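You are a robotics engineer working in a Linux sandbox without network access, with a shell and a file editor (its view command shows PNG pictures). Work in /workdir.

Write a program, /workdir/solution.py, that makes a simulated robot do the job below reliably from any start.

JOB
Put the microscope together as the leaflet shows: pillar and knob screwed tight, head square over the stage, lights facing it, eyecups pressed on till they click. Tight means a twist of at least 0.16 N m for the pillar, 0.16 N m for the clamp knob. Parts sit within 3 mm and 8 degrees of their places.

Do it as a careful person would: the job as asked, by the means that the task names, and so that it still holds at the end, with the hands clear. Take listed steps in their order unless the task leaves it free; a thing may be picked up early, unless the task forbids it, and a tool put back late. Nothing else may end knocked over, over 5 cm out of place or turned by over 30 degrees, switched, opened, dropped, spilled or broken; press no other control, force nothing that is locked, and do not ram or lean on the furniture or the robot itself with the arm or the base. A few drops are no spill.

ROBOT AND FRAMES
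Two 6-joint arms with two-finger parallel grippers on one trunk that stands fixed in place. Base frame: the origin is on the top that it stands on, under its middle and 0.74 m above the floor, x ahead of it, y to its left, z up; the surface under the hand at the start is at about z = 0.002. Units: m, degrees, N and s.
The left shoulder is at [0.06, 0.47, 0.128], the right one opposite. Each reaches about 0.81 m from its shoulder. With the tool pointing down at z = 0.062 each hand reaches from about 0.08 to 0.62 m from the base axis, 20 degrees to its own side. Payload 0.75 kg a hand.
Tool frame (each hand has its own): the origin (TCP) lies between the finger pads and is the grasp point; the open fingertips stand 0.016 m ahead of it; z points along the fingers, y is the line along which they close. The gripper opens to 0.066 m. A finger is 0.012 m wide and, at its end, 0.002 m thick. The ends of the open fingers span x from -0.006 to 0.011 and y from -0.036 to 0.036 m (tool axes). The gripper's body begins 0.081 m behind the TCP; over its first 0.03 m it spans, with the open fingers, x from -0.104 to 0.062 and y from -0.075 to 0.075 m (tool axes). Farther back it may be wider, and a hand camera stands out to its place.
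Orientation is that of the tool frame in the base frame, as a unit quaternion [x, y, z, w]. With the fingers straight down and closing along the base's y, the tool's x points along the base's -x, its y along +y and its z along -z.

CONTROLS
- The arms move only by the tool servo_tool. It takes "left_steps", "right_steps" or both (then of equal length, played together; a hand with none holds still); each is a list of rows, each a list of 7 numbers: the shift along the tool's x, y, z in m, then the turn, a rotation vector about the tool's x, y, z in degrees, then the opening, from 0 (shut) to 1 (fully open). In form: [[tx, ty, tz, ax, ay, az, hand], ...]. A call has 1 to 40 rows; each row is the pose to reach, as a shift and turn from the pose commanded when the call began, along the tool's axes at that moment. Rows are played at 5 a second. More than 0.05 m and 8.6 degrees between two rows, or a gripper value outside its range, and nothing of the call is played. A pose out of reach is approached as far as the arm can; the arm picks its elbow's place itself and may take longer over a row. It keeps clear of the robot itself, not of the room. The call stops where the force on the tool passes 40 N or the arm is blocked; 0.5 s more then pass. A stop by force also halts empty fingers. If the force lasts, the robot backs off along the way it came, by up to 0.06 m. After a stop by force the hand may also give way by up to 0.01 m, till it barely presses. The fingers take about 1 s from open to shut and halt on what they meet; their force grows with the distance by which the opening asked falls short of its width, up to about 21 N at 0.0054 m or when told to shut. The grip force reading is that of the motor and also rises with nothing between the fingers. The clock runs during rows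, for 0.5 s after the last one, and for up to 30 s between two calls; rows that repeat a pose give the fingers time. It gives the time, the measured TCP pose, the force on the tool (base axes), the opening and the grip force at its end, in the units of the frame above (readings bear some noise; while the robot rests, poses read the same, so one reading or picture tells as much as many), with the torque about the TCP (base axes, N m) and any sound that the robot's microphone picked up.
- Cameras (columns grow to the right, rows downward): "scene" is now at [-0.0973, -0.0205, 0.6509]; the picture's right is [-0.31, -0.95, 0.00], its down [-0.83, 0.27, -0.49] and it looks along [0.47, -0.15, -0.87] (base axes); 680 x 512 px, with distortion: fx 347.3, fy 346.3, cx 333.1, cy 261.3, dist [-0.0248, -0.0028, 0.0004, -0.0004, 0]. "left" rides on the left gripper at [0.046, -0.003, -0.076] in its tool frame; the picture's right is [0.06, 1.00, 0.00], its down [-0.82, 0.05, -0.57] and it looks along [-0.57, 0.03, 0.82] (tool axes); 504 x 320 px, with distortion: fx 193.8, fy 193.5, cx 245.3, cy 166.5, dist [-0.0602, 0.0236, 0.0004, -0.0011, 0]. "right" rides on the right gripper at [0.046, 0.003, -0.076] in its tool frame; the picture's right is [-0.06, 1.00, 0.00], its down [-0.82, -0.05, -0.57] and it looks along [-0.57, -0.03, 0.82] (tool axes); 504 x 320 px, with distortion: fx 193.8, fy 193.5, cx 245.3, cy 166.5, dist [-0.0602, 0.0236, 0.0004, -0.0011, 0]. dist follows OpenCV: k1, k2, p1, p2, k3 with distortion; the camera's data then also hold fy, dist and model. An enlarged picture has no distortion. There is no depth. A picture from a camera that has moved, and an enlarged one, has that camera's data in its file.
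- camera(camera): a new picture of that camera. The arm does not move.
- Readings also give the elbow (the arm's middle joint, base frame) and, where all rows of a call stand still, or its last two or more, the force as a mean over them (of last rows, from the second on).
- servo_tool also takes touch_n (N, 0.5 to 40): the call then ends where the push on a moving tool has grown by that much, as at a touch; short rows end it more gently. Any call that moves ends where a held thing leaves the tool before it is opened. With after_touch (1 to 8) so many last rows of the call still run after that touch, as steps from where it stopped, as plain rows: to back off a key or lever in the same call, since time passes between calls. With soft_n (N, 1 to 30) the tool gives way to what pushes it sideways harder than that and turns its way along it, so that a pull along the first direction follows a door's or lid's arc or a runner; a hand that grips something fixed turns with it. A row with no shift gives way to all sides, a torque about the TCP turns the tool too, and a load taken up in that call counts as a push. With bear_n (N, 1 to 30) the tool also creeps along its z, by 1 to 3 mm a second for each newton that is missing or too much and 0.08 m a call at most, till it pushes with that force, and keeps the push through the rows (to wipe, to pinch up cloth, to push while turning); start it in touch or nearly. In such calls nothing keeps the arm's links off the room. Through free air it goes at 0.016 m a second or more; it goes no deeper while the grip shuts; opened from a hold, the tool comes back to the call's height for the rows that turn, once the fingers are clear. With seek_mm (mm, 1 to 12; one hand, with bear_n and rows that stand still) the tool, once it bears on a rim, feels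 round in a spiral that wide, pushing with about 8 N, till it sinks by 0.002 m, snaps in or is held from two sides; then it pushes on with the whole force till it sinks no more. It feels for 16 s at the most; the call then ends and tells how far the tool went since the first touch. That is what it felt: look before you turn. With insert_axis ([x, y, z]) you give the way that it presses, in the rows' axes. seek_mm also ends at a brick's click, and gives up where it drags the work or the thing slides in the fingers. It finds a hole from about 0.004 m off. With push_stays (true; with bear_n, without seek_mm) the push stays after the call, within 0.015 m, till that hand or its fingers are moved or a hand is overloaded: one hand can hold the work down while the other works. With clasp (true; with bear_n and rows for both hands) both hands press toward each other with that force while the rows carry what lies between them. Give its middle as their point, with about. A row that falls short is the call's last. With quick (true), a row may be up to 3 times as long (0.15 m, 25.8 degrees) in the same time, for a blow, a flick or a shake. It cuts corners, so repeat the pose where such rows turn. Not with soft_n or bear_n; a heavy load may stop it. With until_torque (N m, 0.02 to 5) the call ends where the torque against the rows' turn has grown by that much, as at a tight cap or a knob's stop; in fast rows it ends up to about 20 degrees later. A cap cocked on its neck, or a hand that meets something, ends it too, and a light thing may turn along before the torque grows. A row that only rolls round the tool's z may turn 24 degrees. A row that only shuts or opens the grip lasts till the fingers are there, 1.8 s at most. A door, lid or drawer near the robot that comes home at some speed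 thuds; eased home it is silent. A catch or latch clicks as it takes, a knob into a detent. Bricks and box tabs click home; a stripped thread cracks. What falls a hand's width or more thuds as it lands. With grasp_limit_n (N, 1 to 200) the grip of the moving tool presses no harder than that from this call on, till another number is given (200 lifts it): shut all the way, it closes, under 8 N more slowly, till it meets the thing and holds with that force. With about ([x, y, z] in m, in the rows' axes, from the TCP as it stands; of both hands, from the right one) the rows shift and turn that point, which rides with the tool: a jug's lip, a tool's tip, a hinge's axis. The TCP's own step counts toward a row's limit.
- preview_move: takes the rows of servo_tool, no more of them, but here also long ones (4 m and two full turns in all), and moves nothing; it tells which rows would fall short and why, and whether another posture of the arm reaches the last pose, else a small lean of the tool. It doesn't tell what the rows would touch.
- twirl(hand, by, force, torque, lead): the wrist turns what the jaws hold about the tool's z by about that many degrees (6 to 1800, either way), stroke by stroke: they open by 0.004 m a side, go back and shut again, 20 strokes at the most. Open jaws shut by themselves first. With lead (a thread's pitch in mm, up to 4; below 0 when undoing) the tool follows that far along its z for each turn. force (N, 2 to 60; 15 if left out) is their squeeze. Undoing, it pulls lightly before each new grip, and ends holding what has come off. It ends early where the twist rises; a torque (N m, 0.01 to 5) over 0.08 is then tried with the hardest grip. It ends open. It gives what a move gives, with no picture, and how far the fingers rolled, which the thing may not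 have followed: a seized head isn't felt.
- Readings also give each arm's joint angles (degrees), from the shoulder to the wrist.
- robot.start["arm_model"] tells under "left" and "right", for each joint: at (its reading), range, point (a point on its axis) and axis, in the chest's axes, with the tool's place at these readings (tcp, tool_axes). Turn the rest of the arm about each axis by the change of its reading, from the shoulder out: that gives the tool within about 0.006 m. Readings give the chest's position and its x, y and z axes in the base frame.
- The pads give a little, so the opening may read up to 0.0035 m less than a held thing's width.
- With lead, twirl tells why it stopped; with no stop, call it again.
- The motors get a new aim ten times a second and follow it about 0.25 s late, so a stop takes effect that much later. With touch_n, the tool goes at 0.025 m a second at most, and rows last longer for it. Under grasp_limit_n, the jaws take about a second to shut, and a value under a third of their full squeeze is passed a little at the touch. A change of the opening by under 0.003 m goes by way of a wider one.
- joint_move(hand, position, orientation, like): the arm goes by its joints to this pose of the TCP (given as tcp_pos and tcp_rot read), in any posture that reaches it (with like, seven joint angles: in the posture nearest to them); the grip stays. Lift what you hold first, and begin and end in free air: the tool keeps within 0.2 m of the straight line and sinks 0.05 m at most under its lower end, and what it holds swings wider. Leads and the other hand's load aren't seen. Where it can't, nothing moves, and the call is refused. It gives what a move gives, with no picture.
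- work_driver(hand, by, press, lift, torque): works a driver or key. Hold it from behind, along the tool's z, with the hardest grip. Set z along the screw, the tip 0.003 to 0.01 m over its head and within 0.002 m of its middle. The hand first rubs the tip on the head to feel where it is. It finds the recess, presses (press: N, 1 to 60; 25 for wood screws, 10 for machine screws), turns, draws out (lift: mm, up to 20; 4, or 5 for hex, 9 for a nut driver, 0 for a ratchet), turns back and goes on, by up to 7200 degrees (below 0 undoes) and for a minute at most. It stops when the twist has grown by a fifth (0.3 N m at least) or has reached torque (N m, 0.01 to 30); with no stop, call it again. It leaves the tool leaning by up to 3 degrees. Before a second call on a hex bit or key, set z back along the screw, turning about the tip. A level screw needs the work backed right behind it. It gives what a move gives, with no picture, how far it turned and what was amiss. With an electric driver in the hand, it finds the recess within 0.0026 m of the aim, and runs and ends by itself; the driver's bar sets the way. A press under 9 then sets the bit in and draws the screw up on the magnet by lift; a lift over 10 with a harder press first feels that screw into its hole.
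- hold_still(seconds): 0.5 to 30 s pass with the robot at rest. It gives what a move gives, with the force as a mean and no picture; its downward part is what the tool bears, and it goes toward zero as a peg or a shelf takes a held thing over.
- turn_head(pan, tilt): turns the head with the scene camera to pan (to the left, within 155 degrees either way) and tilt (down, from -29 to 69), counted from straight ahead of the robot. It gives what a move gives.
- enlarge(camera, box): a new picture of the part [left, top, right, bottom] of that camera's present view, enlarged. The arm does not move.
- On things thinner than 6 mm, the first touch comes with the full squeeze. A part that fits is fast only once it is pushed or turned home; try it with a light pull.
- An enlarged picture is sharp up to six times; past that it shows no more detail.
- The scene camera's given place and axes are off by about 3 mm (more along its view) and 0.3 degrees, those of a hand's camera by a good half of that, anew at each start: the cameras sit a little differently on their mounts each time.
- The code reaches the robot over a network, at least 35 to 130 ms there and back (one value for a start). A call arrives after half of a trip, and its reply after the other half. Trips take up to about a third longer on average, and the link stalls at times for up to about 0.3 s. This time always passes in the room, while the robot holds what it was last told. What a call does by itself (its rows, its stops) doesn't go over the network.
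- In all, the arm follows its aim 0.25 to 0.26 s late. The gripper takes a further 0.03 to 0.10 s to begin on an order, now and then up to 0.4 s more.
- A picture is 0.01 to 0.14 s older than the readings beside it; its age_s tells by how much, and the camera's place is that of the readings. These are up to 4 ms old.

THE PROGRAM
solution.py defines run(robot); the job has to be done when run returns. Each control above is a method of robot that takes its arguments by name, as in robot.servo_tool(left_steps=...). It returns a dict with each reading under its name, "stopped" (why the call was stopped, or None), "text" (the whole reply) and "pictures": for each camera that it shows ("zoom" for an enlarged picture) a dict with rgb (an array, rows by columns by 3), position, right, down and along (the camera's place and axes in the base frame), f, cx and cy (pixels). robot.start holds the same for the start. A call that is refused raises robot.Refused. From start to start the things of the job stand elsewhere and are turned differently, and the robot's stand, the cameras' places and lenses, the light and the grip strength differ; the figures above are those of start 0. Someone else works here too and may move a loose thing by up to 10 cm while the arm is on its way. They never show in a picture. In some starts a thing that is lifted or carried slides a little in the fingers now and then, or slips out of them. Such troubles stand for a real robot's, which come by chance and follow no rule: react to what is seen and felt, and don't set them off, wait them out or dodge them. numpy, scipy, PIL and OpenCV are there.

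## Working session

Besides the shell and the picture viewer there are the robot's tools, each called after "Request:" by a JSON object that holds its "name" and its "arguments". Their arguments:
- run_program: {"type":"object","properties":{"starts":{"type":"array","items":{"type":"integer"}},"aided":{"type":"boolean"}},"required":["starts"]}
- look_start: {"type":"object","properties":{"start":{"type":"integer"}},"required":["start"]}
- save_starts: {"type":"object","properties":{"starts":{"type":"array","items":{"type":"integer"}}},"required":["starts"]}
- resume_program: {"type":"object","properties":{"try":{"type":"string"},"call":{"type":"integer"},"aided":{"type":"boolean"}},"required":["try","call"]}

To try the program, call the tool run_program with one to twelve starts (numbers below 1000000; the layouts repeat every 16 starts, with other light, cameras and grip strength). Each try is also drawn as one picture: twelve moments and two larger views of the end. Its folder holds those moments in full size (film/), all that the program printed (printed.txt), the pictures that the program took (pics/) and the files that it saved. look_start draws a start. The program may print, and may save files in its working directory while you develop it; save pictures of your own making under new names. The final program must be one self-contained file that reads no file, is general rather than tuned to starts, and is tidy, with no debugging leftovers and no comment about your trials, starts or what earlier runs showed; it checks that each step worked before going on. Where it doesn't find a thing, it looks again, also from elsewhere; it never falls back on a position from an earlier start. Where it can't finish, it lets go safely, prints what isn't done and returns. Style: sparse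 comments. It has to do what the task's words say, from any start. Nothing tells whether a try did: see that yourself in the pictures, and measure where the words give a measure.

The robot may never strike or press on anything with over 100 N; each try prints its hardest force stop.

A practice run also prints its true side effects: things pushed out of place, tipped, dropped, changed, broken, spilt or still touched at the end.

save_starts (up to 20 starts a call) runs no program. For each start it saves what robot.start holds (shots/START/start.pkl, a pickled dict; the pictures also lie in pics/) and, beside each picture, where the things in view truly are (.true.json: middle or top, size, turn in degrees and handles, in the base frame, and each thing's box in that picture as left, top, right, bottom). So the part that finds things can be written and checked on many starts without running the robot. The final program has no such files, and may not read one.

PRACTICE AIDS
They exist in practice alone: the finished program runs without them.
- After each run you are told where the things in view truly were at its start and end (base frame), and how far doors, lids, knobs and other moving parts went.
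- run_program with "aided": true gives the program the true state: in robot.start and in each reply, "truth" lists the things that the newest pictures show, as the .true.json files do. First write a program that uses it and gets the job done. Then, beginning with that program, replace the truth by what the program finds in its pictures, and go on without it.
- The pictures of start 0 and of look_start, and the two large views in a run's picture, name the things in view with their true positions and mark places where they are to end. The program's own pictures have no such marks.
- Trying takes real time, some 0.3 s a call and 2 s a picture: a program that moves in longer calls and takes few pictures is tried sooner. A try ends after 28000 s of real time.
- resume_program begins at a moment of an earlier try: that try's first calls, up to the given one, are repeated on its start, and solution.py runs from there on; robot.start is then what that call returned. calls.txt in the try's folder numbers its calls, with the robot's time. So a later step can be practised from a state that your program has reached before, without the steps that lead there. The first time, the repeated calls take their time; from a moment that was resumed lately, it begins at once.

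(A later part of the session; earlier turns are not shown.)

Request:
{"name": "run_program", "arguments": {"starts": [160,161,162,163,164,165,166,167,172,173,174,175]}}

```text
start 160: the program ran to its end; ended at 1049 s after 801 calls; force stops 0; side effects: none; picture: runs/044_start160/film.png
truly, at the start (base frame, m): microscope base middle [0.345, -0.195, 0.019], turned -90.0 degrees; gooseneck light middle [0.256, -0.064, 0.011], turned 39.0 degrees; gooseneck light middle [0.307, -0.017, 0.015], turned 171.0 degrees; stage plate middle [0.093, -0.092, 0.004], turned 170.0 degrees; focus bracket middle [0.333, -0.456, 0.025], turned 123.0 degrees; microscope head middle [0.15, -0.322, 0.052], turned 162.0 degrees; eyepiece middle [0.456, -0.302, 0.022], turned 15.0 degrees; eyepiece middle [0.56, -0.412, 0.022], turned 26.0 degrees; pillar middle [0.299, -0.092, 0.076], turned -88.0 degrees; clamp knob middle [0.371, 0.036, 0.014], turned -83.0 degrees; eyecup middle [0.447, 0.041, 0.012], turned -33.0 degrees; eyecup middle [0.238, 0.095, 0.012], turned -125.0 degrees; keypad middle [0.308, 0.54, 0.015], turned -87.0 degrees; back cover middle [0.452, 0.34, 0.008], turned -2.0 degrees; earpiece middle [0.354, 0.311, 0.015], turned -90.0 degrees; leaflet middle [0.631, 0.42, 0.135], turned -90.0 degrees
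truly, at the end (base frame, m): microscope base middle [0.345, -0.196, 0.019], turned -90.0 degrees; gooseneck light middle [0.31, -0.241, 0.057], turned 90.0 degrees; gooseneck light middle [0.31, -0.15, 0.057], turned -91.0 degrees; stage plate middle [0.31, -0.196, 0.025], turned 70.0 degrees; focus bracket middle [0.351, -0.195, 0.141], turned -91.0 degrees; microscope head middle [0.31, -0.195, 0.159], turned 88.0 degrees; eyepiece middle [0.308, -0.226, 0.211], turned 41.0 degrees; eyepiece middle [0.309, -0.164, 0.211], turned 115.0 degrees; pillar middle [0.407, -0.196, 0.098], turned 73.0 degrees; clamp knob middle [0.407, -0.196, 0.176], turned 2.0 degrees; eyecup middle [0.307, -0.226, 0.234], turned 170.0 degrees; eyecup middle [0.309, -0.164, 0.234], turned -99.0 degrees; keypad middle [0.308, 0.54, 0.015], turned -87.0 degrees; torch module middle [0.26, 0.313, 0.016], turned -90.0 degrees; black patch lead middle [0.336, -0.635, 0.003]; display middle [0.308, 0.62, 0.015], turned -94.0 degrees
The microscope is put together.

start 161: the program ran to its end; ended at 960 s after 731 calls; force stops 0; side effects: none; picture: runs/044_start161/film.png
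truly, at the start (base frame, m): microscope base middle [0.297, -0.187, 0.019], turned 91.0 degrees; gooseneck light middle [0.348, -0.005, 0.009], turned 14.0 degrees; gooseneck light middle [0.308, 0.096, 0.008], turned 72.0 degrees; stage plate middle [0.097, -0.048, 0.004], turned 169.0 degrees; focus bracket middle [0.447, -0.479, 0.025], turned -55.0 degrees; microscope head middle [0.214, -0.362, 0.054], turned -3.0 degrees; eyepiece middle [0.453, -0.154, 0.022], turned -67.0 degrees; eyepiece middle [0.41, -0.298, 0.022], turned -154.0 degrees; pillar middle [0.086, -0.066, 0.082], turned -10.0 degrees; clamp knob middle [0.385, 0.044, 0.014], turned -95.0 degrees; eyecup middle [0.456, -0.369, 0.012], turned 153.0 degrees; eyecup middle [0.446, 0.037, 0.012], turned 147.0 degrees; peg rack middle [0.353, -0.055, 0.013], turned -91.0 degrees; earphone jack middle [0.308, 0.175, 0.016], turned -90.0 degrees; phone camera middle [0.354, 0.175, 0.016], turned -90.0 degrees; sim card middle [0.26, 0.187, 0.013], turned -90.0 degrees
truly, at the end (base frame, m): microscope base middle [0.295, -0.19, 0.019], turned 93.0 degrees; gooseneck light middle [0.332, -0.233, 0.057], turned 93.0 degrees; gooseneck light middle [0.328, -0.143, 0.057], turned -87.0 degrees; stage plate middle [0.33, -0.188, 0.025], turned 117.0 degrees; focus bracket middle [0.289, -0.19, 0.141], turned 93.0 degrees; microscope head middle [0.33, -0.187, 0.159], turned 95.0 degrees; eyepiece middle [0.329, -0.156, 0.211], turned -67.0 degrees; eyepiece middle [0.334, -0.218, 0.211], turned -136.0 degrees; pillar middle [0.233, -0.193, 0.098], turned -155.0 degrees; clamp knob middle [0.233, -0.193, 0.176], turned -32.0 degrees; eyecup middle [0.33, -0.156, 0.234], turned -153.0 degrees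; eyecup middle [0.334, -0.218, 0.234], turned -65.0 degrees; black patch lead middle [0.336, -0.635, 0.003]; torch module middle [0.26, 0.313, 0.016], turned -90.0 degrees; earpiece middle [0.354, 0.311, 0.015], turned -90.0 degrees; round loudspeaker middle [0.308, 0.269, 0.016], turned -90.0 degrees
The microscope is put together.

start 162: the program ran to its end; ended at 886 s after 686 calls; force stops 0; side effects: none; picture: runs/044_start162/film.png
truly, at the start (base frame, m): microscope base middle [0.252, -0.19, 0.019], turned -88.0 degrees; gooseneck light middle [0.39, 0.076, 0.009], turned 50.0 degrees; gooseneck light middle [0.49, 0.093, 0.009], turned -2.0 degrees; stage plate middle [0.253, 0.077, 0.006], turned -7.0 degrees; focus bracket middle [0.297, -0.471, 0.025], turned 73.0 degrees; microscope head middle [0.33, -0.36, 0.054], turned 20.0 degrees; eyepiece middle [0.415, -0.03, 0.022], turned 61.0 degrees; eyepiece middle [0.226, -0.362, 0.022], turned 126.0 degrees; pillar middle [0.347, 0.141, 0.076], turned 72.0 degrees; clamp knob middle [0.079, -0.234, 0.012], turned 140.0 degrees; eyecup middle [0.357, -0.075, 0.012], turned -84.0 degrees; eyecup middle [0.078, -0.164, 0.01], turned 20.0 degrees; leaflet middle [0.531, 0.42, 0.135], turned -90.0 degrees; leaflet middle [0.518, -0.287, 0.135], turned -89.0 degrees; back cover middle [0.352, 0.34, 0.008], turned -2.0 degrees; keypad middle [0.208, 0.54, 0.015], turned -87.0 degrees
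truly, at the end (base frame, m): microscope base middle [0.252, -0.192, 0.019], turned -90.0 degrees; gooseneck light middle [0.217, -0.147, 0.057], turned -90.0 degrees; gooseneck light middle [0.218, -0.237, 0.057], turned 90.0 degrees; stage plate middle [0.218, -0.192, 0.025], turned -23.0 degrees; focus bracket middle [0.259, -0.191, 0.141], turned -91.0 degrees; microscope head middle [0.217, -0.19, 0.159], turned 88.0 degrees; eyepiece middle [0.215, -0.222, 0.211], turned 135.0 degrees; eyepiece middle [0.216, -0.159, 0.211], turned -38.0 degrees; pillar middle [0.314, -0.192, 0.098], turned -148.0 degrees; clamp knob middle [0.314, -0.192, 0.176], turned -79.0 degrees; eyecup middle [0.215, -0.222, 0.234], turned -34.0 degrees; eyecup middle [0.216, -0.159, 0.234], turned 44.0 degrees; keypad middle [0.208, 0.54, 0.015], turned -87.0 degrees; black patch lead middle [0.236, -0.635, 0.003]; black banana plug middle [0.359, -0.613, 0.005], turned -90.0 degrees; earpiece middle [0.254, 0.311, 0.015], turned -90.0 degrees
The microscope is put together.

start 163: the program ran to its end; ended at 1392 s after 1105 calls; force stops 0; side effects: none; picture: runs/044_start163/film.png
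truly, at the start (base frame, m): microscope base middle [0.345, -0.174, 0.019], turned -92.0 degrees; gooseneck light middle [0.219, -0.364, 0.008], turned 165.0 degrees; gooseneck light middle [0.429, -0.028, 0.009], turned 99.0 degrees; stage plate middle [0.181, 0.063, 0.005], turned -176.0 degrees; focus bracket middle [0.429, -0.439, 0.025], turned -22.0 degrees; microscope head middle [0.314, -0.31, 0.054], turned -1.0 degrees; eyepiece middle [0.468, -0.317, 0.022], turned 40.0 degrees; eyepiece middle [0.404, -0.308, 0.022], turned -171.0 degrees; pillar middle [0.191, -0.194, 0.074], turned 172.0 degrees; clamp knob middle [0.501, -0.057, 0.014], turned 179.0 degrees; eyecup middle [0.49, -0.199, 0.012], turned -54.0 degrees; eyecup middle [0.433, 0.04, 0.012], turned 5.0 degrees; peg rack middle [0.335, -0.045, 0.013], turned -90.0 degrees; phone camera middle [0.354, 0.175, 0.016], turned -90.0 degrees; earphone jack middle [0.308, 0.175, 0.016], turned -90.0 degrees; sim card middle [0.26, 0.187, 0.013], turned -90.0 degrees
truly, at the end (base frame, m): microscope base middle [0.401, -0.204, 0.019], turned -66.0 degrees; gooseneck light middle [0.387, -0.26, 0.057], turned 114.0 degrees; gooseneck light middle [0.35, -0.177, 0.057], turned -66.0 degrees; stage plate middle [0.369, -0.218, 0.025], turned -79.0 degrees; focus bracket middle [0.406, -0.201, 0.141], turned -66.0 degrees; microscope head middle [0.368, -0.219, 0.159], turned -66.0 degrees; eyepiece middle [0.355, -0.191, 0.211], turned 34.0 degrees; eyepiece middle [0.379, -0.248, 0.211], turned -117.0 degrees; pillar middle [0.457, -0.179, 0.098], turned -53.0 degrees; clamp knob middle [0.457, -0.179, 0.176], turned 53.0 degrees; eyecup middle [0.516, -0.189, 0.012], turned -62.0 degrees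; eyecup middle [0.354, -0.191, 0.234], turned 22.0 degrees; keypad middle [0.308, 0.54, 0.015], turned -87.0 degrees; black patch lead middle [0.336, -0.635, 0.003]; torch module middle [0.26, 0.313, 0.016], turned -90.0 degrees; microphone middle [0.308, 0.315, 0.014], turned -90.0 degrees
Setback: the head is not where it was.
Setback: the right arm was stopped: stopped in row 9 (right hand): the held thing left the tool; the commanded pose is now the measured one.
Setback: the knob is not where it was.
Setback: the knob cannot be taken.
Setback: the eyecup is not where it was.
Setback: the eyecup cannot be taken.
Setback: the eyecup cannot be taken.
Setback: the eyecup is nowhere to be seen.
Setback: the eyecup cannot be taken.
Setback: the eyecup cannot be taken.
Setback: the eyecup cannot be taken.
Setback: the eyecup is nowhere to be seen.
Setback: the eyecup cannot be taken.
Setback: the eyecup cannot be taken.
Setback: the eyecup is nowhere to be seen.
Not fitted: eyecup.

start 164: the program ran to its end; ended at 1252 s after 648 calls; force stops 1, the hardest at 41 N; side effects: none; picture: runs/044_start164/film.png
truly, at the start (base frame, m): microscope base middle [0.216, -0.178, 0.018], turned -100.0 degrees; gooseneck light middle [0.415, -0.124, 0.01], turned -17.0 degrees; gooseneck light middle [0.198, -0.039, 0.008], turned -135.0 degrees; stage plate middle [0.378, -0.188, 0.006], turned 159.0 degrees; focus bracket middle [0.256, -0.45, 0.025], turned 131.0 degrees; microscope head middle [0.462, -0.332, 0.054], turned -131.0 degrees; eyepiece middle [0.183, -0.298, 0.02], turned 175.0 degrees; eyepiece middle [0.487, -0.458, 0.022], turned 96.0 degrees; pillar middle [0.493, -0.139, 0.076], turned -168.0 degrees; clamp knob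 middle [0.327, 0.038, 0.014], turned -30.0 degrees; eyecup middle [0.432, 0.112, 0.012], turned -119.0 degrees; eyecup middle [0.374, -0.11, 0.012], turned 0.0 degrees; peg rack middle [0.335, -0.045, 0.013], turned -90.0 degrees; earphone jack middle [0.308, 0.175, 0.016], turned -90.0 degrees; phone camera middle [0.354, 0.175, 0.016], turned -90.0 degrees; sim card middle [0.26, 0.187, 0.013], turned -90.0 degrees
truly, at the end (base frame, m): microscope base middle [0.216, -0.179, 0.018], turned -101.0 degrees; gooseneck light middle [0.173, -0.217, 0.055], turned 80.0 degrees; gooseneck light middle [0.19, -0.128, 0.055], turned -99.0 degrees; stage plate middle [0.181, -0.167, 0.026], turned -102.0 degrees; focus bracket middle [0.2, -0.283, 0.037], turned -103.0 degrees; microscope head middle [0.462, -0.332, 0.054], turned -131.0 degrees; eyepiece middle [0.303, -0.425, 0.022], turned -141.0 degrees; eyepiece middle [0.487, -0.458, 0.022], turned 96.0 degrees; pillar middle [0.276, -0.191, 0.098], turned 65.0 degrees; clamp knob middle [0.327, 0.038, 0.014], turned -30.0 degrees; eyecup middle [0.432, 0.112, 0.012], turned -119.0 degrees; eyecup middle [0.374, -0.11, 0.012], turned 0.0 degrees; torch module middle [0.26, 0.313, 0.016], turned -90.0 degrees; black patch lead middle [0.336, -0.635, 0.003]; earpiece middle [0.354, 0.311, 0.015], turned -90.0 degrees; round loudspeaker middle [0.308, 0.269, 0.016], turned -90.0 degrees
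Setback: the right arm was stopped: stopped in row 6 (right hand): the held thing left the tool; the commanded pose is now the measured one.
Setback: the bracket is not where it was.
Setback: the bracket is not where it was.
Setback: the plate is not where it was.
Setback: the plate is not where it was.
Setback: the plate is not where it was.
Setback: the bracket is not where it was.
Setback: the bracket is not where it was.
Setback: the right arm was stopped: stopped in row 10 (right hand): the held thing left the tool; the commanded pose is now the measured one.
Setback: the right arm was stopped: stopped in row 1 (right hand): the force on the tool passed its limit at 41 N (the readings are from after the stop); the commanded pose is now the measured one.
Setback: the plate cannot be taken.
Setback: the plate cannot be taken.
Setback: the plate cannot be taken.
Setback: the plate cannot be taken.
Setback: the plate cannot be taken.
Not fitted: plate, bracket, knob, head, eyepiece, eyepiece, eyecup, eyecup.

start 165: the program ran to its end; ended at 788 s after 631 calls; force stops 0; side effects: none; picture: runs/044_start165/film.png
truly, at the start (base frame, m): microscope base middle [0.176, -0.2, 0.018], turned 79.0 degrees; gooseneck light middle [0.329, -0.092, 0.014], turned 122.0 degrees; gooseneck light middle [0.232, -0.07, 0.02], turned 76.0 degrees; stage plate middle [0.395, 0.047, 0.006], turned 66.0 degrees; focus bracket middle [0.397, -0.434, 0.025], turned 91.0 degrees; microscope head middle [0.37, -0.55, 0.052], turned -1.0 degrees; eyepiece middle [0.253, -0.34, 0.022], turned -149.0 degrees; eyepiece middle [0.352, -0.207, 0.022], turned -37.0 degrees; pillar middle [0.307, -0.365, 0.076], turned -13.0 degrees; clamp knob middle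 [0.298, 0.1, 0.014], turned 68.0 degrees; eyecup middle [0.216, 0.095, 0.011], turned -43.0 degrees; eyecup middle [0.461, -0.338, 0.012], turned -107.0 degrees; peg rack middle [0.284, -0.055, 0.013], turned -88.0 degrees; earphone jack middle [0.308, 0.175, 0.016], turned -90.0 degrees; phone camera middle [0.354, 0.175, 0.016], turned -90.0 degrees; sim card middle [0.26, 0.187, 0.013], turned -90.0 degrees
truly, at the end (base frame, m): microscope base middle [0.174, -0.202, 0.018], turned 81.0 degrees; gooseneck light middle [0.2, -0.252, 0.056], turned 84.0 degrees; gooseneck light middle [0.215, -0.162, 0.056], turned -100.0 degrees; stage plate middle [0.208, -0.207, 0.025], turned 138.0 degrees; focus bracket middle [0.166, -0.201, 0.14], turned 80.0 degrees; microscope head middle [0.207, -0.208, 0.159], turned 80.0 degrees; eyepiece middle [0.201, -0.239, 0.211], turned -131.0 degrees; eyepiece middle [0.212, -0.178, 0.211], turned 126.0 degrees; pillar middle [0.112, -0.191, 0.096], turned -143.0 degrees; clamp knob middle [0.111, -0.191, 0.174], turned -107.0 degrees; eyecup middle [0.201, -0.239, 0.234], turned -70.0 degrees; eyecup middle [0.212, -0.178, 0.234], turned -104.0 degrees; keypad middle [0.308, 0.54, 0.015], turned -87.0 degrees; black patch lead middle [0.336, -0.635, 0.003]; torch module middle [0.26, 0.313, 0.016], turned -90.0 degrees; earpiece middle [0.354, 0.311, 0.015], turned -90.0 degrees
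Setback: the bracket is not where it was.
The microscope is put together.

start 166: the program ran to its end; ended at 840 s after 707 calls; force stops 0; side effects: none; picture: runs/044_start166/film.png
truly, at the start (base frame, m): microscope base middle [0.203, -0.191, 0.018], turned -101.0 degrees; gooseneck light middle [0.393, -0.046, 0.02], turned 158.0 degrees; gooseneck light middle [0.265, 0.021, 0.009], turned 109.0 degrees; stage plate middle [0.155, -0.035, 0.004], turned 26.0 degrees; focus bracket middle [0.245, -0.376, 0.025], turned -109.0 degrees; microscope head middle [0.404, -0.3, 0.054], turned 1.0 degrees; eyepiece middle [0.487, -0.078, 0.022], turned -29.0 degrees; eyepiece middle [0.463, -0.422, 0.022], turned 24.0 degrees; pillar middle [0.463, 0.189, 0.017], turned -177.0 degrees; clamp knob middle [0.278, 0.096, 0.014], turned -51.0 degrees; eyecup middle [0.391, 0.075, 0.012], turned -163.0 degrees; eyecup middle [0.392, -0.121, 0.012], turned 6.0 degrees; peg rack middle [0.336, -0.041, 0.013], turned -88.0 degrees; earphone jack middle [0.308, 0.175, 0.016], turned -90.0 degrees; phone camera middle [0.354, 0.175, 0.016], turned -90.0 degrees; sim card middle [0.26, 0.187, 0.013], turned -90.0 degrees
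truly, at the end (base frame, m): microscope base middle [0.203, -0.193, 0.018], turned -102.0 degrees; gooseneck light middle [0.159, -0.23, 0.055], turned 75.0 degrees; gooseneck light middle [0.178, -0.141, 0.055], turned -102.0 degrees; stage plate middle [0.169, -0.186, 0.024], turned 8.0 degrees; focus bracket middle [0.208, -0.194, 0.14], turned -102.0 degrees; microscope head middle [0.166, -0.185, 0.158], turned 78.0 degrees; eyepiece middle [0.158, -0.215, 0.21], turned 68.0 degrees; eyepiece middle [0.171, -0.154, 0.21], turned 77.0 degrees; clamp knob middle [0.261, -0.205, 0.176], turned 78.0 degrees; eyecup middle [0.17, -0.154, 0.233], turned 143.0 degrees; eyecup middle [0.158, -0.215, 0.233], turned 54.0 degrees; black patch lead middle [0.336, -0.635, 0.003]; torch module middle [0.26, 0.313, 0.016], turned -90.0 degrees; earpiece middle [0.354, 0.311, 0.015], turned -90.0 degrees; round loudspeaker middle [0.308, 0.269, 0.016], turned -90.0 degrees; ribbed parts mat middle [0.308, 0.62, 0.008], turned -90.0 degrees
The microscope is put together.

start 167: the program ran to its end; ended at 996 s after 795 calls; force stops 0; side effects: none; picture: runs/044_start167/film.png
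truly, at the start (base frame, m): microscope base middle [0.345, -0.195, 0.019], turned -90.0 degrees; gooseneck light middle [0.311, 0.098, 0.013], turned 177.0 degrees; gooseneck light middle [0.245, 0.191, 0.01], turned 38.0 degrees; stage plate middle [0.281, 0.099, 0.006], turned -105.0 degrees; focus bracket middle [0.385, -0.46, 0.025], turned 96.0 degrees; microscope head middle [0.301, -0.35, 0.054], turned -141.0 degrees; eyepiece middle [0.405, 0.034, 0.022], turned 10.0 degrees; eyepiece middle [0.491, -0.231, 0.022], turned -103.0 degrees; pillar middle [0.428, -0.085, 0.076], turned -117.0 degrees; clamp knob middle [0.135, 0.075, 0.012], turned 171.0 degrees; eyecup middle [0.466, -0.002, 0.012], turned -15.0 degrees; eyecup middle [0.395, 0.109, 0.011], turned 41.0 degrees; peg rack middle [0.335, -0.045, 0.013], turned -90.0 degrees; phone camera middle [0.361, 0.204, 0.016], turned -93.0 degrees; earphone jack middle [0.315, 0.206, 0.016], turned -93.0 degrees; sim card middle [0.268, 0.221, 0.013], turned -93.0 degrees
truly, at the end (base frame, m): microscope base middle [0.346, -0.197, 0.019], turned -92.0 degrees; gooseneck light middle [0.312, -0.151, 0.057], turned -91.0 degrees; gooseneck light middle [0.31, -0.241, 0.057], turned 90.0 degrees; stage plate middle [0.311, -0.197, 0.025], turned -96.0 degrees; focus bracket middle [0.353, -0.198, 0.141], turned -91.0 degrees; microscope head middle [0.311, -0.197, 0.159], turned 90.0 degrees; eyepiece middle [0.31, -0.167, 0.212], turned 156.0 degrees; eyepiece middle [0.31, -0.228, 0.212], turned -27.0 degrees; pillar middle [0.408, -0.199, 0.098], turned 43.0 degrees; clamp knob middle [0.408, -0.199, 0.176], turned -41.0 degrees; eyecup middle [0.31, -0.167, 0.235], turned -99.0 degrees;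 eyecup middle [0.31, -0.228, 0.234], turned -30.0 degrees; keypad middle [0.308, 0.54, 0.015], turned -87.0 degrees; torch module middle [0.275, 0.347, 0.016], turned -93.0 degrees; black patch lead middle [0.336, -0.635, 0.003]; earpiece middle [0.369, 0.34, 0.015], turned -93.0 degrees
Setback: the right arm was stopped: stopped in row 20 (right hand): the held thing left the tool; the commanded pose is now the measured one.
The microscope is put together.

start 172: the program ran to its end; ended at 850 s after 734 calls; force stops 0; side effects: none; picture: runs/044_start172/film.png
truly, at the start (base frame, m): microscope base middle [0.307, -0.237, 0.019], turned -86.0 degrees; gooseneck light middle [0.154, 0.028, 0.01], turned 48.0 degrees; gooseneck light middle [0.128, -0.177, 0.012], turned 105.0 degrees; stage plate middle [0.108, -0.18, 0.004], turned 108.0 degrees; focus bracket middle [0.284, -0.518, 0.025], turned -98.0 degrees; microscope head middle [0.187, -0.367, 0.054], turned 41.0 degrees; eyepiece middle [0.426, -0.396, 0.022], turned 134.0 degrees; eyepiece middle [0.34, -0.41, 0.022], turned -58.0 degrees; pillar middle [0.426, -0.108, 0.076], turned -140.0 degrees; clamp knob middle [0.158, -0.082, 0.013], turned -100.0 degrees; eyecup middle [0.235, 0.014, 0.012], turned 20.0 degrees; eyecup middle [0.387, -0.001, 0.012], turned -23.0 degrees; keypad middle [0.258, 0.49, 0.015], turned -87.0 degrees; leaflet middle [0.581, 0.37, 0.135], turned -90.0 degrees; front shell middle [0.402, 0.62, 0.006], turned -4.0 degrees; back cover middle [0.402, 0.29, 0.008], turned -2.0 degrees
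truly, at the end (base frame, m): microscope base middle [0.307, -0.238, 0.019], turned -87.0 degrees; gooseneck light middle [0.274, -0.285, 0.057], turned 96.0 degrees; gooseneck light middle [0.269, -0.195, 0.057], turned -87.0 degrees; stage plate middle [0.272, -0.24, 0.025], turned 88.0 degrees; focus bracket middle [0.313, -0.238, 0.141], turned -87.0 degrees; microscope head middle [0.271, -0.241, 0.159], turned 93.0 degrees; eyepiece middle [0.272, -0.272, 0.211], turned 142.0 degrees; eyepiece middle [0.269, -0.21, 0.211], turned -75.0 degrees; pillar middle [0.369, -0.235, 0.098], turned 12.0 degrees; clamp knob middle [0.369, -0.235, 0.176], turned 45.0 degrees; eyecup middle [0.268, -0.21, 0.234], turned -12.0 degrees; eyecup middle [0.271, -0.272, 0.234], turned -103.0 degrees; keypad middle [0.258, 0.49, 0.015], turned -87.0 degrees; display middle [0.258, 0.57, 0.015], turned -94.0 degrees; ribbed parts mat middle [0.258, 0.57, 0.008], turned -90.0 degrees; black patch lead middle [0.286, -0.685, 0.003]
Setback: the knob sits crooked in the fingers.
The microscope is put together.

start 173: the program ran to its end; ended at 2710 s after 1146 calls; force stops 0; side effects: none; picture: runs/044_start173/film.png
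truly, at the start (base frame, m): microscope base middle [0.368, -0.197, 0.019], turned -91.0 degrees; gooseneck light middle [0.427, -0.1, 0.009], turned -26.0 degrees; gooseneck light middle [0.212, -0.044, 0.008], turned -30.0 degrees; stage plate middle [0.199, -0.206, 0.005], turned -165.0 degrees; focus bracket middle [0.438, -0.461, 0.025], turned -165.0 degrees; microscope head middle [0.323, -0.35, 0.054], turned -6.0 degrees; eyepiece middle [0.49, -0.327, 0.022], turned 91.0 degrees; eyepiece middle [0.384, 0.065, 0.022], turned 153.0 degrees; pillar middle [0.255, 0.089, 0.017], turned 168.0 degrees; clamp knob middle [0.5, 0.05, 0.014], turned -164.0 degrees; eyecup middle [0.459, -0.033, 0.012], turned 12.0 degrees; eyecup middle [0.284, 0.049, 0.012], turned 155.0 degrees; peg rack middle [0.335, -0.045, 0.013], turned -90.0 degrees; earphone jack middle [0.308, 0.175, 0.016], turned -90.0 degrees; phone camera middle [0.354, 0.175, 0.016], turned -90.0 degrees; sim card middle [0.26, 0.187, 0.013], turned -90.0 degrees
truly, at the end (base frame, m): microscope base middle [0.369, -0.2, 0.019], turned -90.0 degrees; gooseneck light middle [0.333, -0.246, 0.057], turned 90.0 degrees; gooseneck light middle [0.334, -0.155, 0.057], turned -90.0 degrees; stage plate middle [0.334, -0.2, 0.025], turned 106.0 degrees; focus bracket middle [0.39, -0.238, 0.141], turned -48.0 degrees; microscope head middle [0.359, -0.267, 0.16], turned 134.0 degrees; eyepiece middle [0.49, -0.327, 0.022], turned 91.0 degrees; eyepiece middle [0.284, -0.394, 0.022], turned -38.0 degrees; pillar middle [0.431, -0.201, 0.098], turned 179.0 degrees; clamp knob middle [0.431, -0.201, 0.176], turned -171.0 degrees; eyecup middle [0.459, -0.033, 0.012], turned 12.0 degrees; eyecup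 middle [0.284, 0.049, 0.012], turned 155.0 degrees; keypad middle [0.308, 0.54, 0.015], turned -87.0 degrees; torch module middle [0.26, 0.313, 0.016], turned -90.0 degrees; black patch lead middle [0.336, -0.635, 0.003]; microphone middle [0.308, 0.315, 0.014], turned -90.0 degrees
Setback: the right arm was stopped: stopped in row 13 (right hand): the held thing left the tool; the commanded pose is now the measured one.
Setback: the eyepiece is not where it was.
Setback: the head is not where it was.
Setback: the eyepiece is not where it was.
Setback: the bracket is not where it was.
Setback: the bracket is not where it was.
Setback: the bracket is not where it was.
Setback: the bracket is nowhere to be seen.
Setback: the bracket is not where it was.
Setback: the bracket is not where it was.
Setback: the bracket is nowhere to be seen.
Setback: the bracket is not where it was.
Setback: the bracket is not where it was.
Setback: the bracket is nowhere to be seen.
Setback: the bracket is not where it was.
Not fitted: bracket, head, eyepiece, eyepiece, eyecup, eyecup.

start 174: the program ran to its end; ended at 856 s after 693 calls; force stops 0; side effects: none; picture: runs/044_start174/film.png
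truly, at the start (base frame, m): microscope base middle [0.348, -0.236, 0.019], turned -93.0 degrees; gooseneck light middle [0.508, 0.041, 0.009], turned -105.0 degrees; gooseneck light middle [0.388, 0.212, 0.009], turned 56.0 degrees; stage plate middle [0.152, -0.037, 0.004], turned 111.0 degrees; focus bracket middle [0.241, -0.443, 0.025], turned -126.0 degrees; microscope head middle [0.485, -0.487, 0.054], turned 172.0 degrees; eyepiece middle [0.309, -0.081, 0.022], turned 24.0 degrees; eyepiece middle [0.442, -0.36, 0.022], turned -91.0 degrees; pillar middle [0.468, -0.099, 0.017], turned 33.0 degrees; clamp knob middle [0.174, 0.088, 0.012], turned -50.0 degrees; eyecup middle [0.419, -0.094, 0.012], turned -83.0 degrees; eyecup middle [0.45, 0.122, 0.012], turned -104.0 degrees; peg rack middle [0.338, -0.001, 0.013], turned -96.0 degrees; earphone jack middle [0.282, 0.188, 0.016], turned -66.0 degrees; sim card middle [0.233, 0.179, 0.013], turned -66.0 degrees; phone camera middle [0.324, 0.206, 0.016], turned -66.0 degrees
truly, at the end (base frame, m): microscope base middle [0.348, -0.236, 0.019], turned -93.0 degrees; gooseneck light middle [0.311, -0.28, 0.057], turned 87.0 degrees; gooseneck light middle [0.316, -0.189, 0.057], turned -93.0 degrees; stage plate middle [0.314, -0.235, 0.025], turned 4.0 degrees; focus bracket middle [0.355, -0.237, 0.141], turned -93.0 degrees; microscope head middle [0.313, -0.235, 0.159], turned -93.0 degrees; eyepiece middle [0.311, -0.267, 0.211], turned -16.0 degrees; eyepiece middle [0.313, -0.205, 0.211], turned -92.0 degrees; pillar middle [0.41, -0.239, 0.098], turned 153.0 degrees; clamp knob middle [0.41, -0.239, 0.176], turned 73.0 degrees; eyecup middle [0.313, -0.205, 0.234], turned -90.0 degrees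; eyecup middle [0.31, -0.267, 0.234], turned -91.0 degrees; keypad middle [0.308, 0.54, 0.015], turned -87.0 degrees; earpiece middle [0.27, 0.331, 0.015], turned -66.0 degrees; black patch lead middle [0.336, -0.635, 0.003]; large shield can middle [0.288, 0.288, 0.012], turned -66.0 degrees
The microscope is put together.

start 175: the program ran to its end; ended at 814 s after 623 calls; force stops 0; side effects: none; picture: runs/044_start175/film.png
truly, at the start (base frame, m): microscope base middle [0.264, -0.188, 0.019], turned -177.0 degrees; gooseneck light middle [0.366, -0.325, 0.009], turned 22.0 degrees; gooseneck light middle [0.103, -0.055, 0.008], turned -125.0 degrees; stage plate middle [0.091, -0.081, 0.004], turned 65.0 degrees; focus bracket middle [0.317, -0.489, 0.025], turned -85.0 degrees; microscope head middle [0.214, -0.36, 0.054], turned -10.0 degrees; eyepiece middle [0.374, -0.216, 0.022], turned 171.0 degrees; eyepiece middle [0.464, -0.435, 0.022], turned -126.0 degrees; pillar middle [0.252, 0.102, 0.076], turned 94.0 degrees; clamp knob middle [0.288, 0.038, 0.014], turned -126.0 degrees; eyecup middle [0.403, -0.36, 0.012], turned -132.0 degrees; eyecup middle [0.394, -0.154, 0.012], turned -5.0 degrees; keypad middle [0.308, 0.54, 0.015], turned -87.0 degrees; back cover middle [0.452, 0.34, 0.008], turned -2.0 degrees; leaflet middle [0.631, 0.42, 0.135], turned -90.0 degrees; earpiece middle [0.354, 0.311, 0.015], turned -90.0 degrees
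truly, at the end (base frame, m): microscope base middle [0.264, -0.192, 0.019], turned -180.0 degrees; gooseneck light middle [0.219, -0.157, 0.057], turned 0.0 degrees; stage plate middle [0.264, -0.157, 0.025], turned 80.0 degrees; focus bracket middle [0.264, -0.198, 0.141], turned -180.0 degrees; microscope head middle [0.264, -0.157, 0.159], turned 1.0 degrees; eyepiece middle [0.232, -0.156, 0.211], turned -149.0 degrees; eyepiece middle [0.294, -0.155, 0.211], turned -30.0 degrees; pillar middle [0.264, -0.254, 0.098], turned -142.0 degrees; clamp knob middle [0.264, -0.254, 0.176], turned 29.0 degrees; eyecup middle [0.232, -0.156, 0.234], turned -115.0 degrees; eyecup middle [0.294, -0.155, 0.234], turned -36.0 degrees; keypad middle [0.308, 0.54, 0.015], turned -87.0 degrees; black patch lead middle [0.336, -0.635, 0.003]; torch module middle [0.26, 0.313, 0.016], turned -90.0 degrees; earpiece middle [0.354, 0.311, 0.015], turned -90.0 degrees; round loudspeaker middle [0.308, 0.269, 0.016], turned -90.0 degrees
The microscope is put together.
```

```bash
cd /workdir; wc -l src/*.py solution.py; cmp solution.py dev/solution_044.py && echo same; nproc; for s in 163 164 173; do echo == $s; cat runs/044_start$s/printed.txt; wc -l runs/044_start$s/calls.txt; done
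```

```text
    99 src/a_geom.py
    40 src/b_kin.py
   162 src/c_mesh.py
    77 src/d_parts.py
   224 src/e_view.py
   207 src/f_scan.py
   246 src/g_arm.py
   308 src/h_plan.py
   361 src/i_bench.py
   228 src/j_hands.py
   397 src/k_job.py
  2349 solution.py
  4698 total
same
2
== 163
Setback: the head is not where it was.
Setback: the right arm was stopped: stopped in row 9 (right hand): the held thing left the tool; the commanded pose is now the measured one.
Setback: the knob is not where it was.
Setback: the knob cannot be taken.
Setback: the eyecup is not where it was.
Setback: the eyecup cannot be taken.
Setback: the eyecup cannot be taken.
Setback: the eyecup is nowhere to be seen.
Setback: the eyecup cannot be taken.
Setback: the eyecup cannot be taken.
Setback: the eyecup cannot be taken.
Setback: the eyecup is nowhere to be seen.
Setback: the eyecup cannot be taken.
Setback: the eyecup cannot be taken.
Setback: the eyecup is nowhere to be seen.
Not fitted: eyecup.
1105 runs/044_start163/calls.txt
== 164
Setback: the right arm was stopped: stopped in row 6 (right hand): the held thing left the tool; the commanded pose is now the measured one.
Setback: the bracket is not where it was.
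Setback: the bracket is not where it was.
Setback: the plate is not where it was.
Setback: the plate is not where it was.
Setback: the plate is not where it was.
Setback: the bracket is not where it was.
Setback: the bracket is not where it was.
Setback: the right arm was stopped: stopped in row 10 (right hand): the held thing left the tool; the commanded pose is now the measured one.
Setback: the right arm was stopped: stopped in row 1 (right hand): the force on the tool passed its limit at 41 N (the readings are from after the stop); the commanded pose is now the measured one.
Setback: the plate cannot be taken.
Setback: the plate cannot be taken.
Setback: the plate cannot be taken.
Setback: the plate cannot be taken.
Setback: the plate cannot be taken.
Not fitted: plate, bracket, knob, head, eyepiece, eyepiece, eyecup, eyecup.
648 runs/044_start164/calls.txt
== 173
Setback: the right arm was stopped: stopped in row 13 (right hand): the held thing left the tool; the commanded pose is now the measured one.
Setback: the eyepiece is not where it was.
Setback: the head is not where it was.
Setback: the eyepiece is not where it was.
Setback: the bracket is not where it was.
Setback: the bracket is not where it was.
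Setback: the bracket is not where it was.
Setback: the bracket is nowhere to be seen.
Setback: the bracket is not where it was.
Setback: the bracket is not where it was.
Setback: the bracket is nowhere to be seen.
Setback: the bracket is not where it was.
Setback: the bracket is not where it was.
Setback: the bracket is nowhere to be seen.
Setback: the bracket is not where it was.
Not fitted: bracket, head, eyepiece, eyepiece, eyecup, eyecup.
1146 runs/044_start173/calls.txt
```

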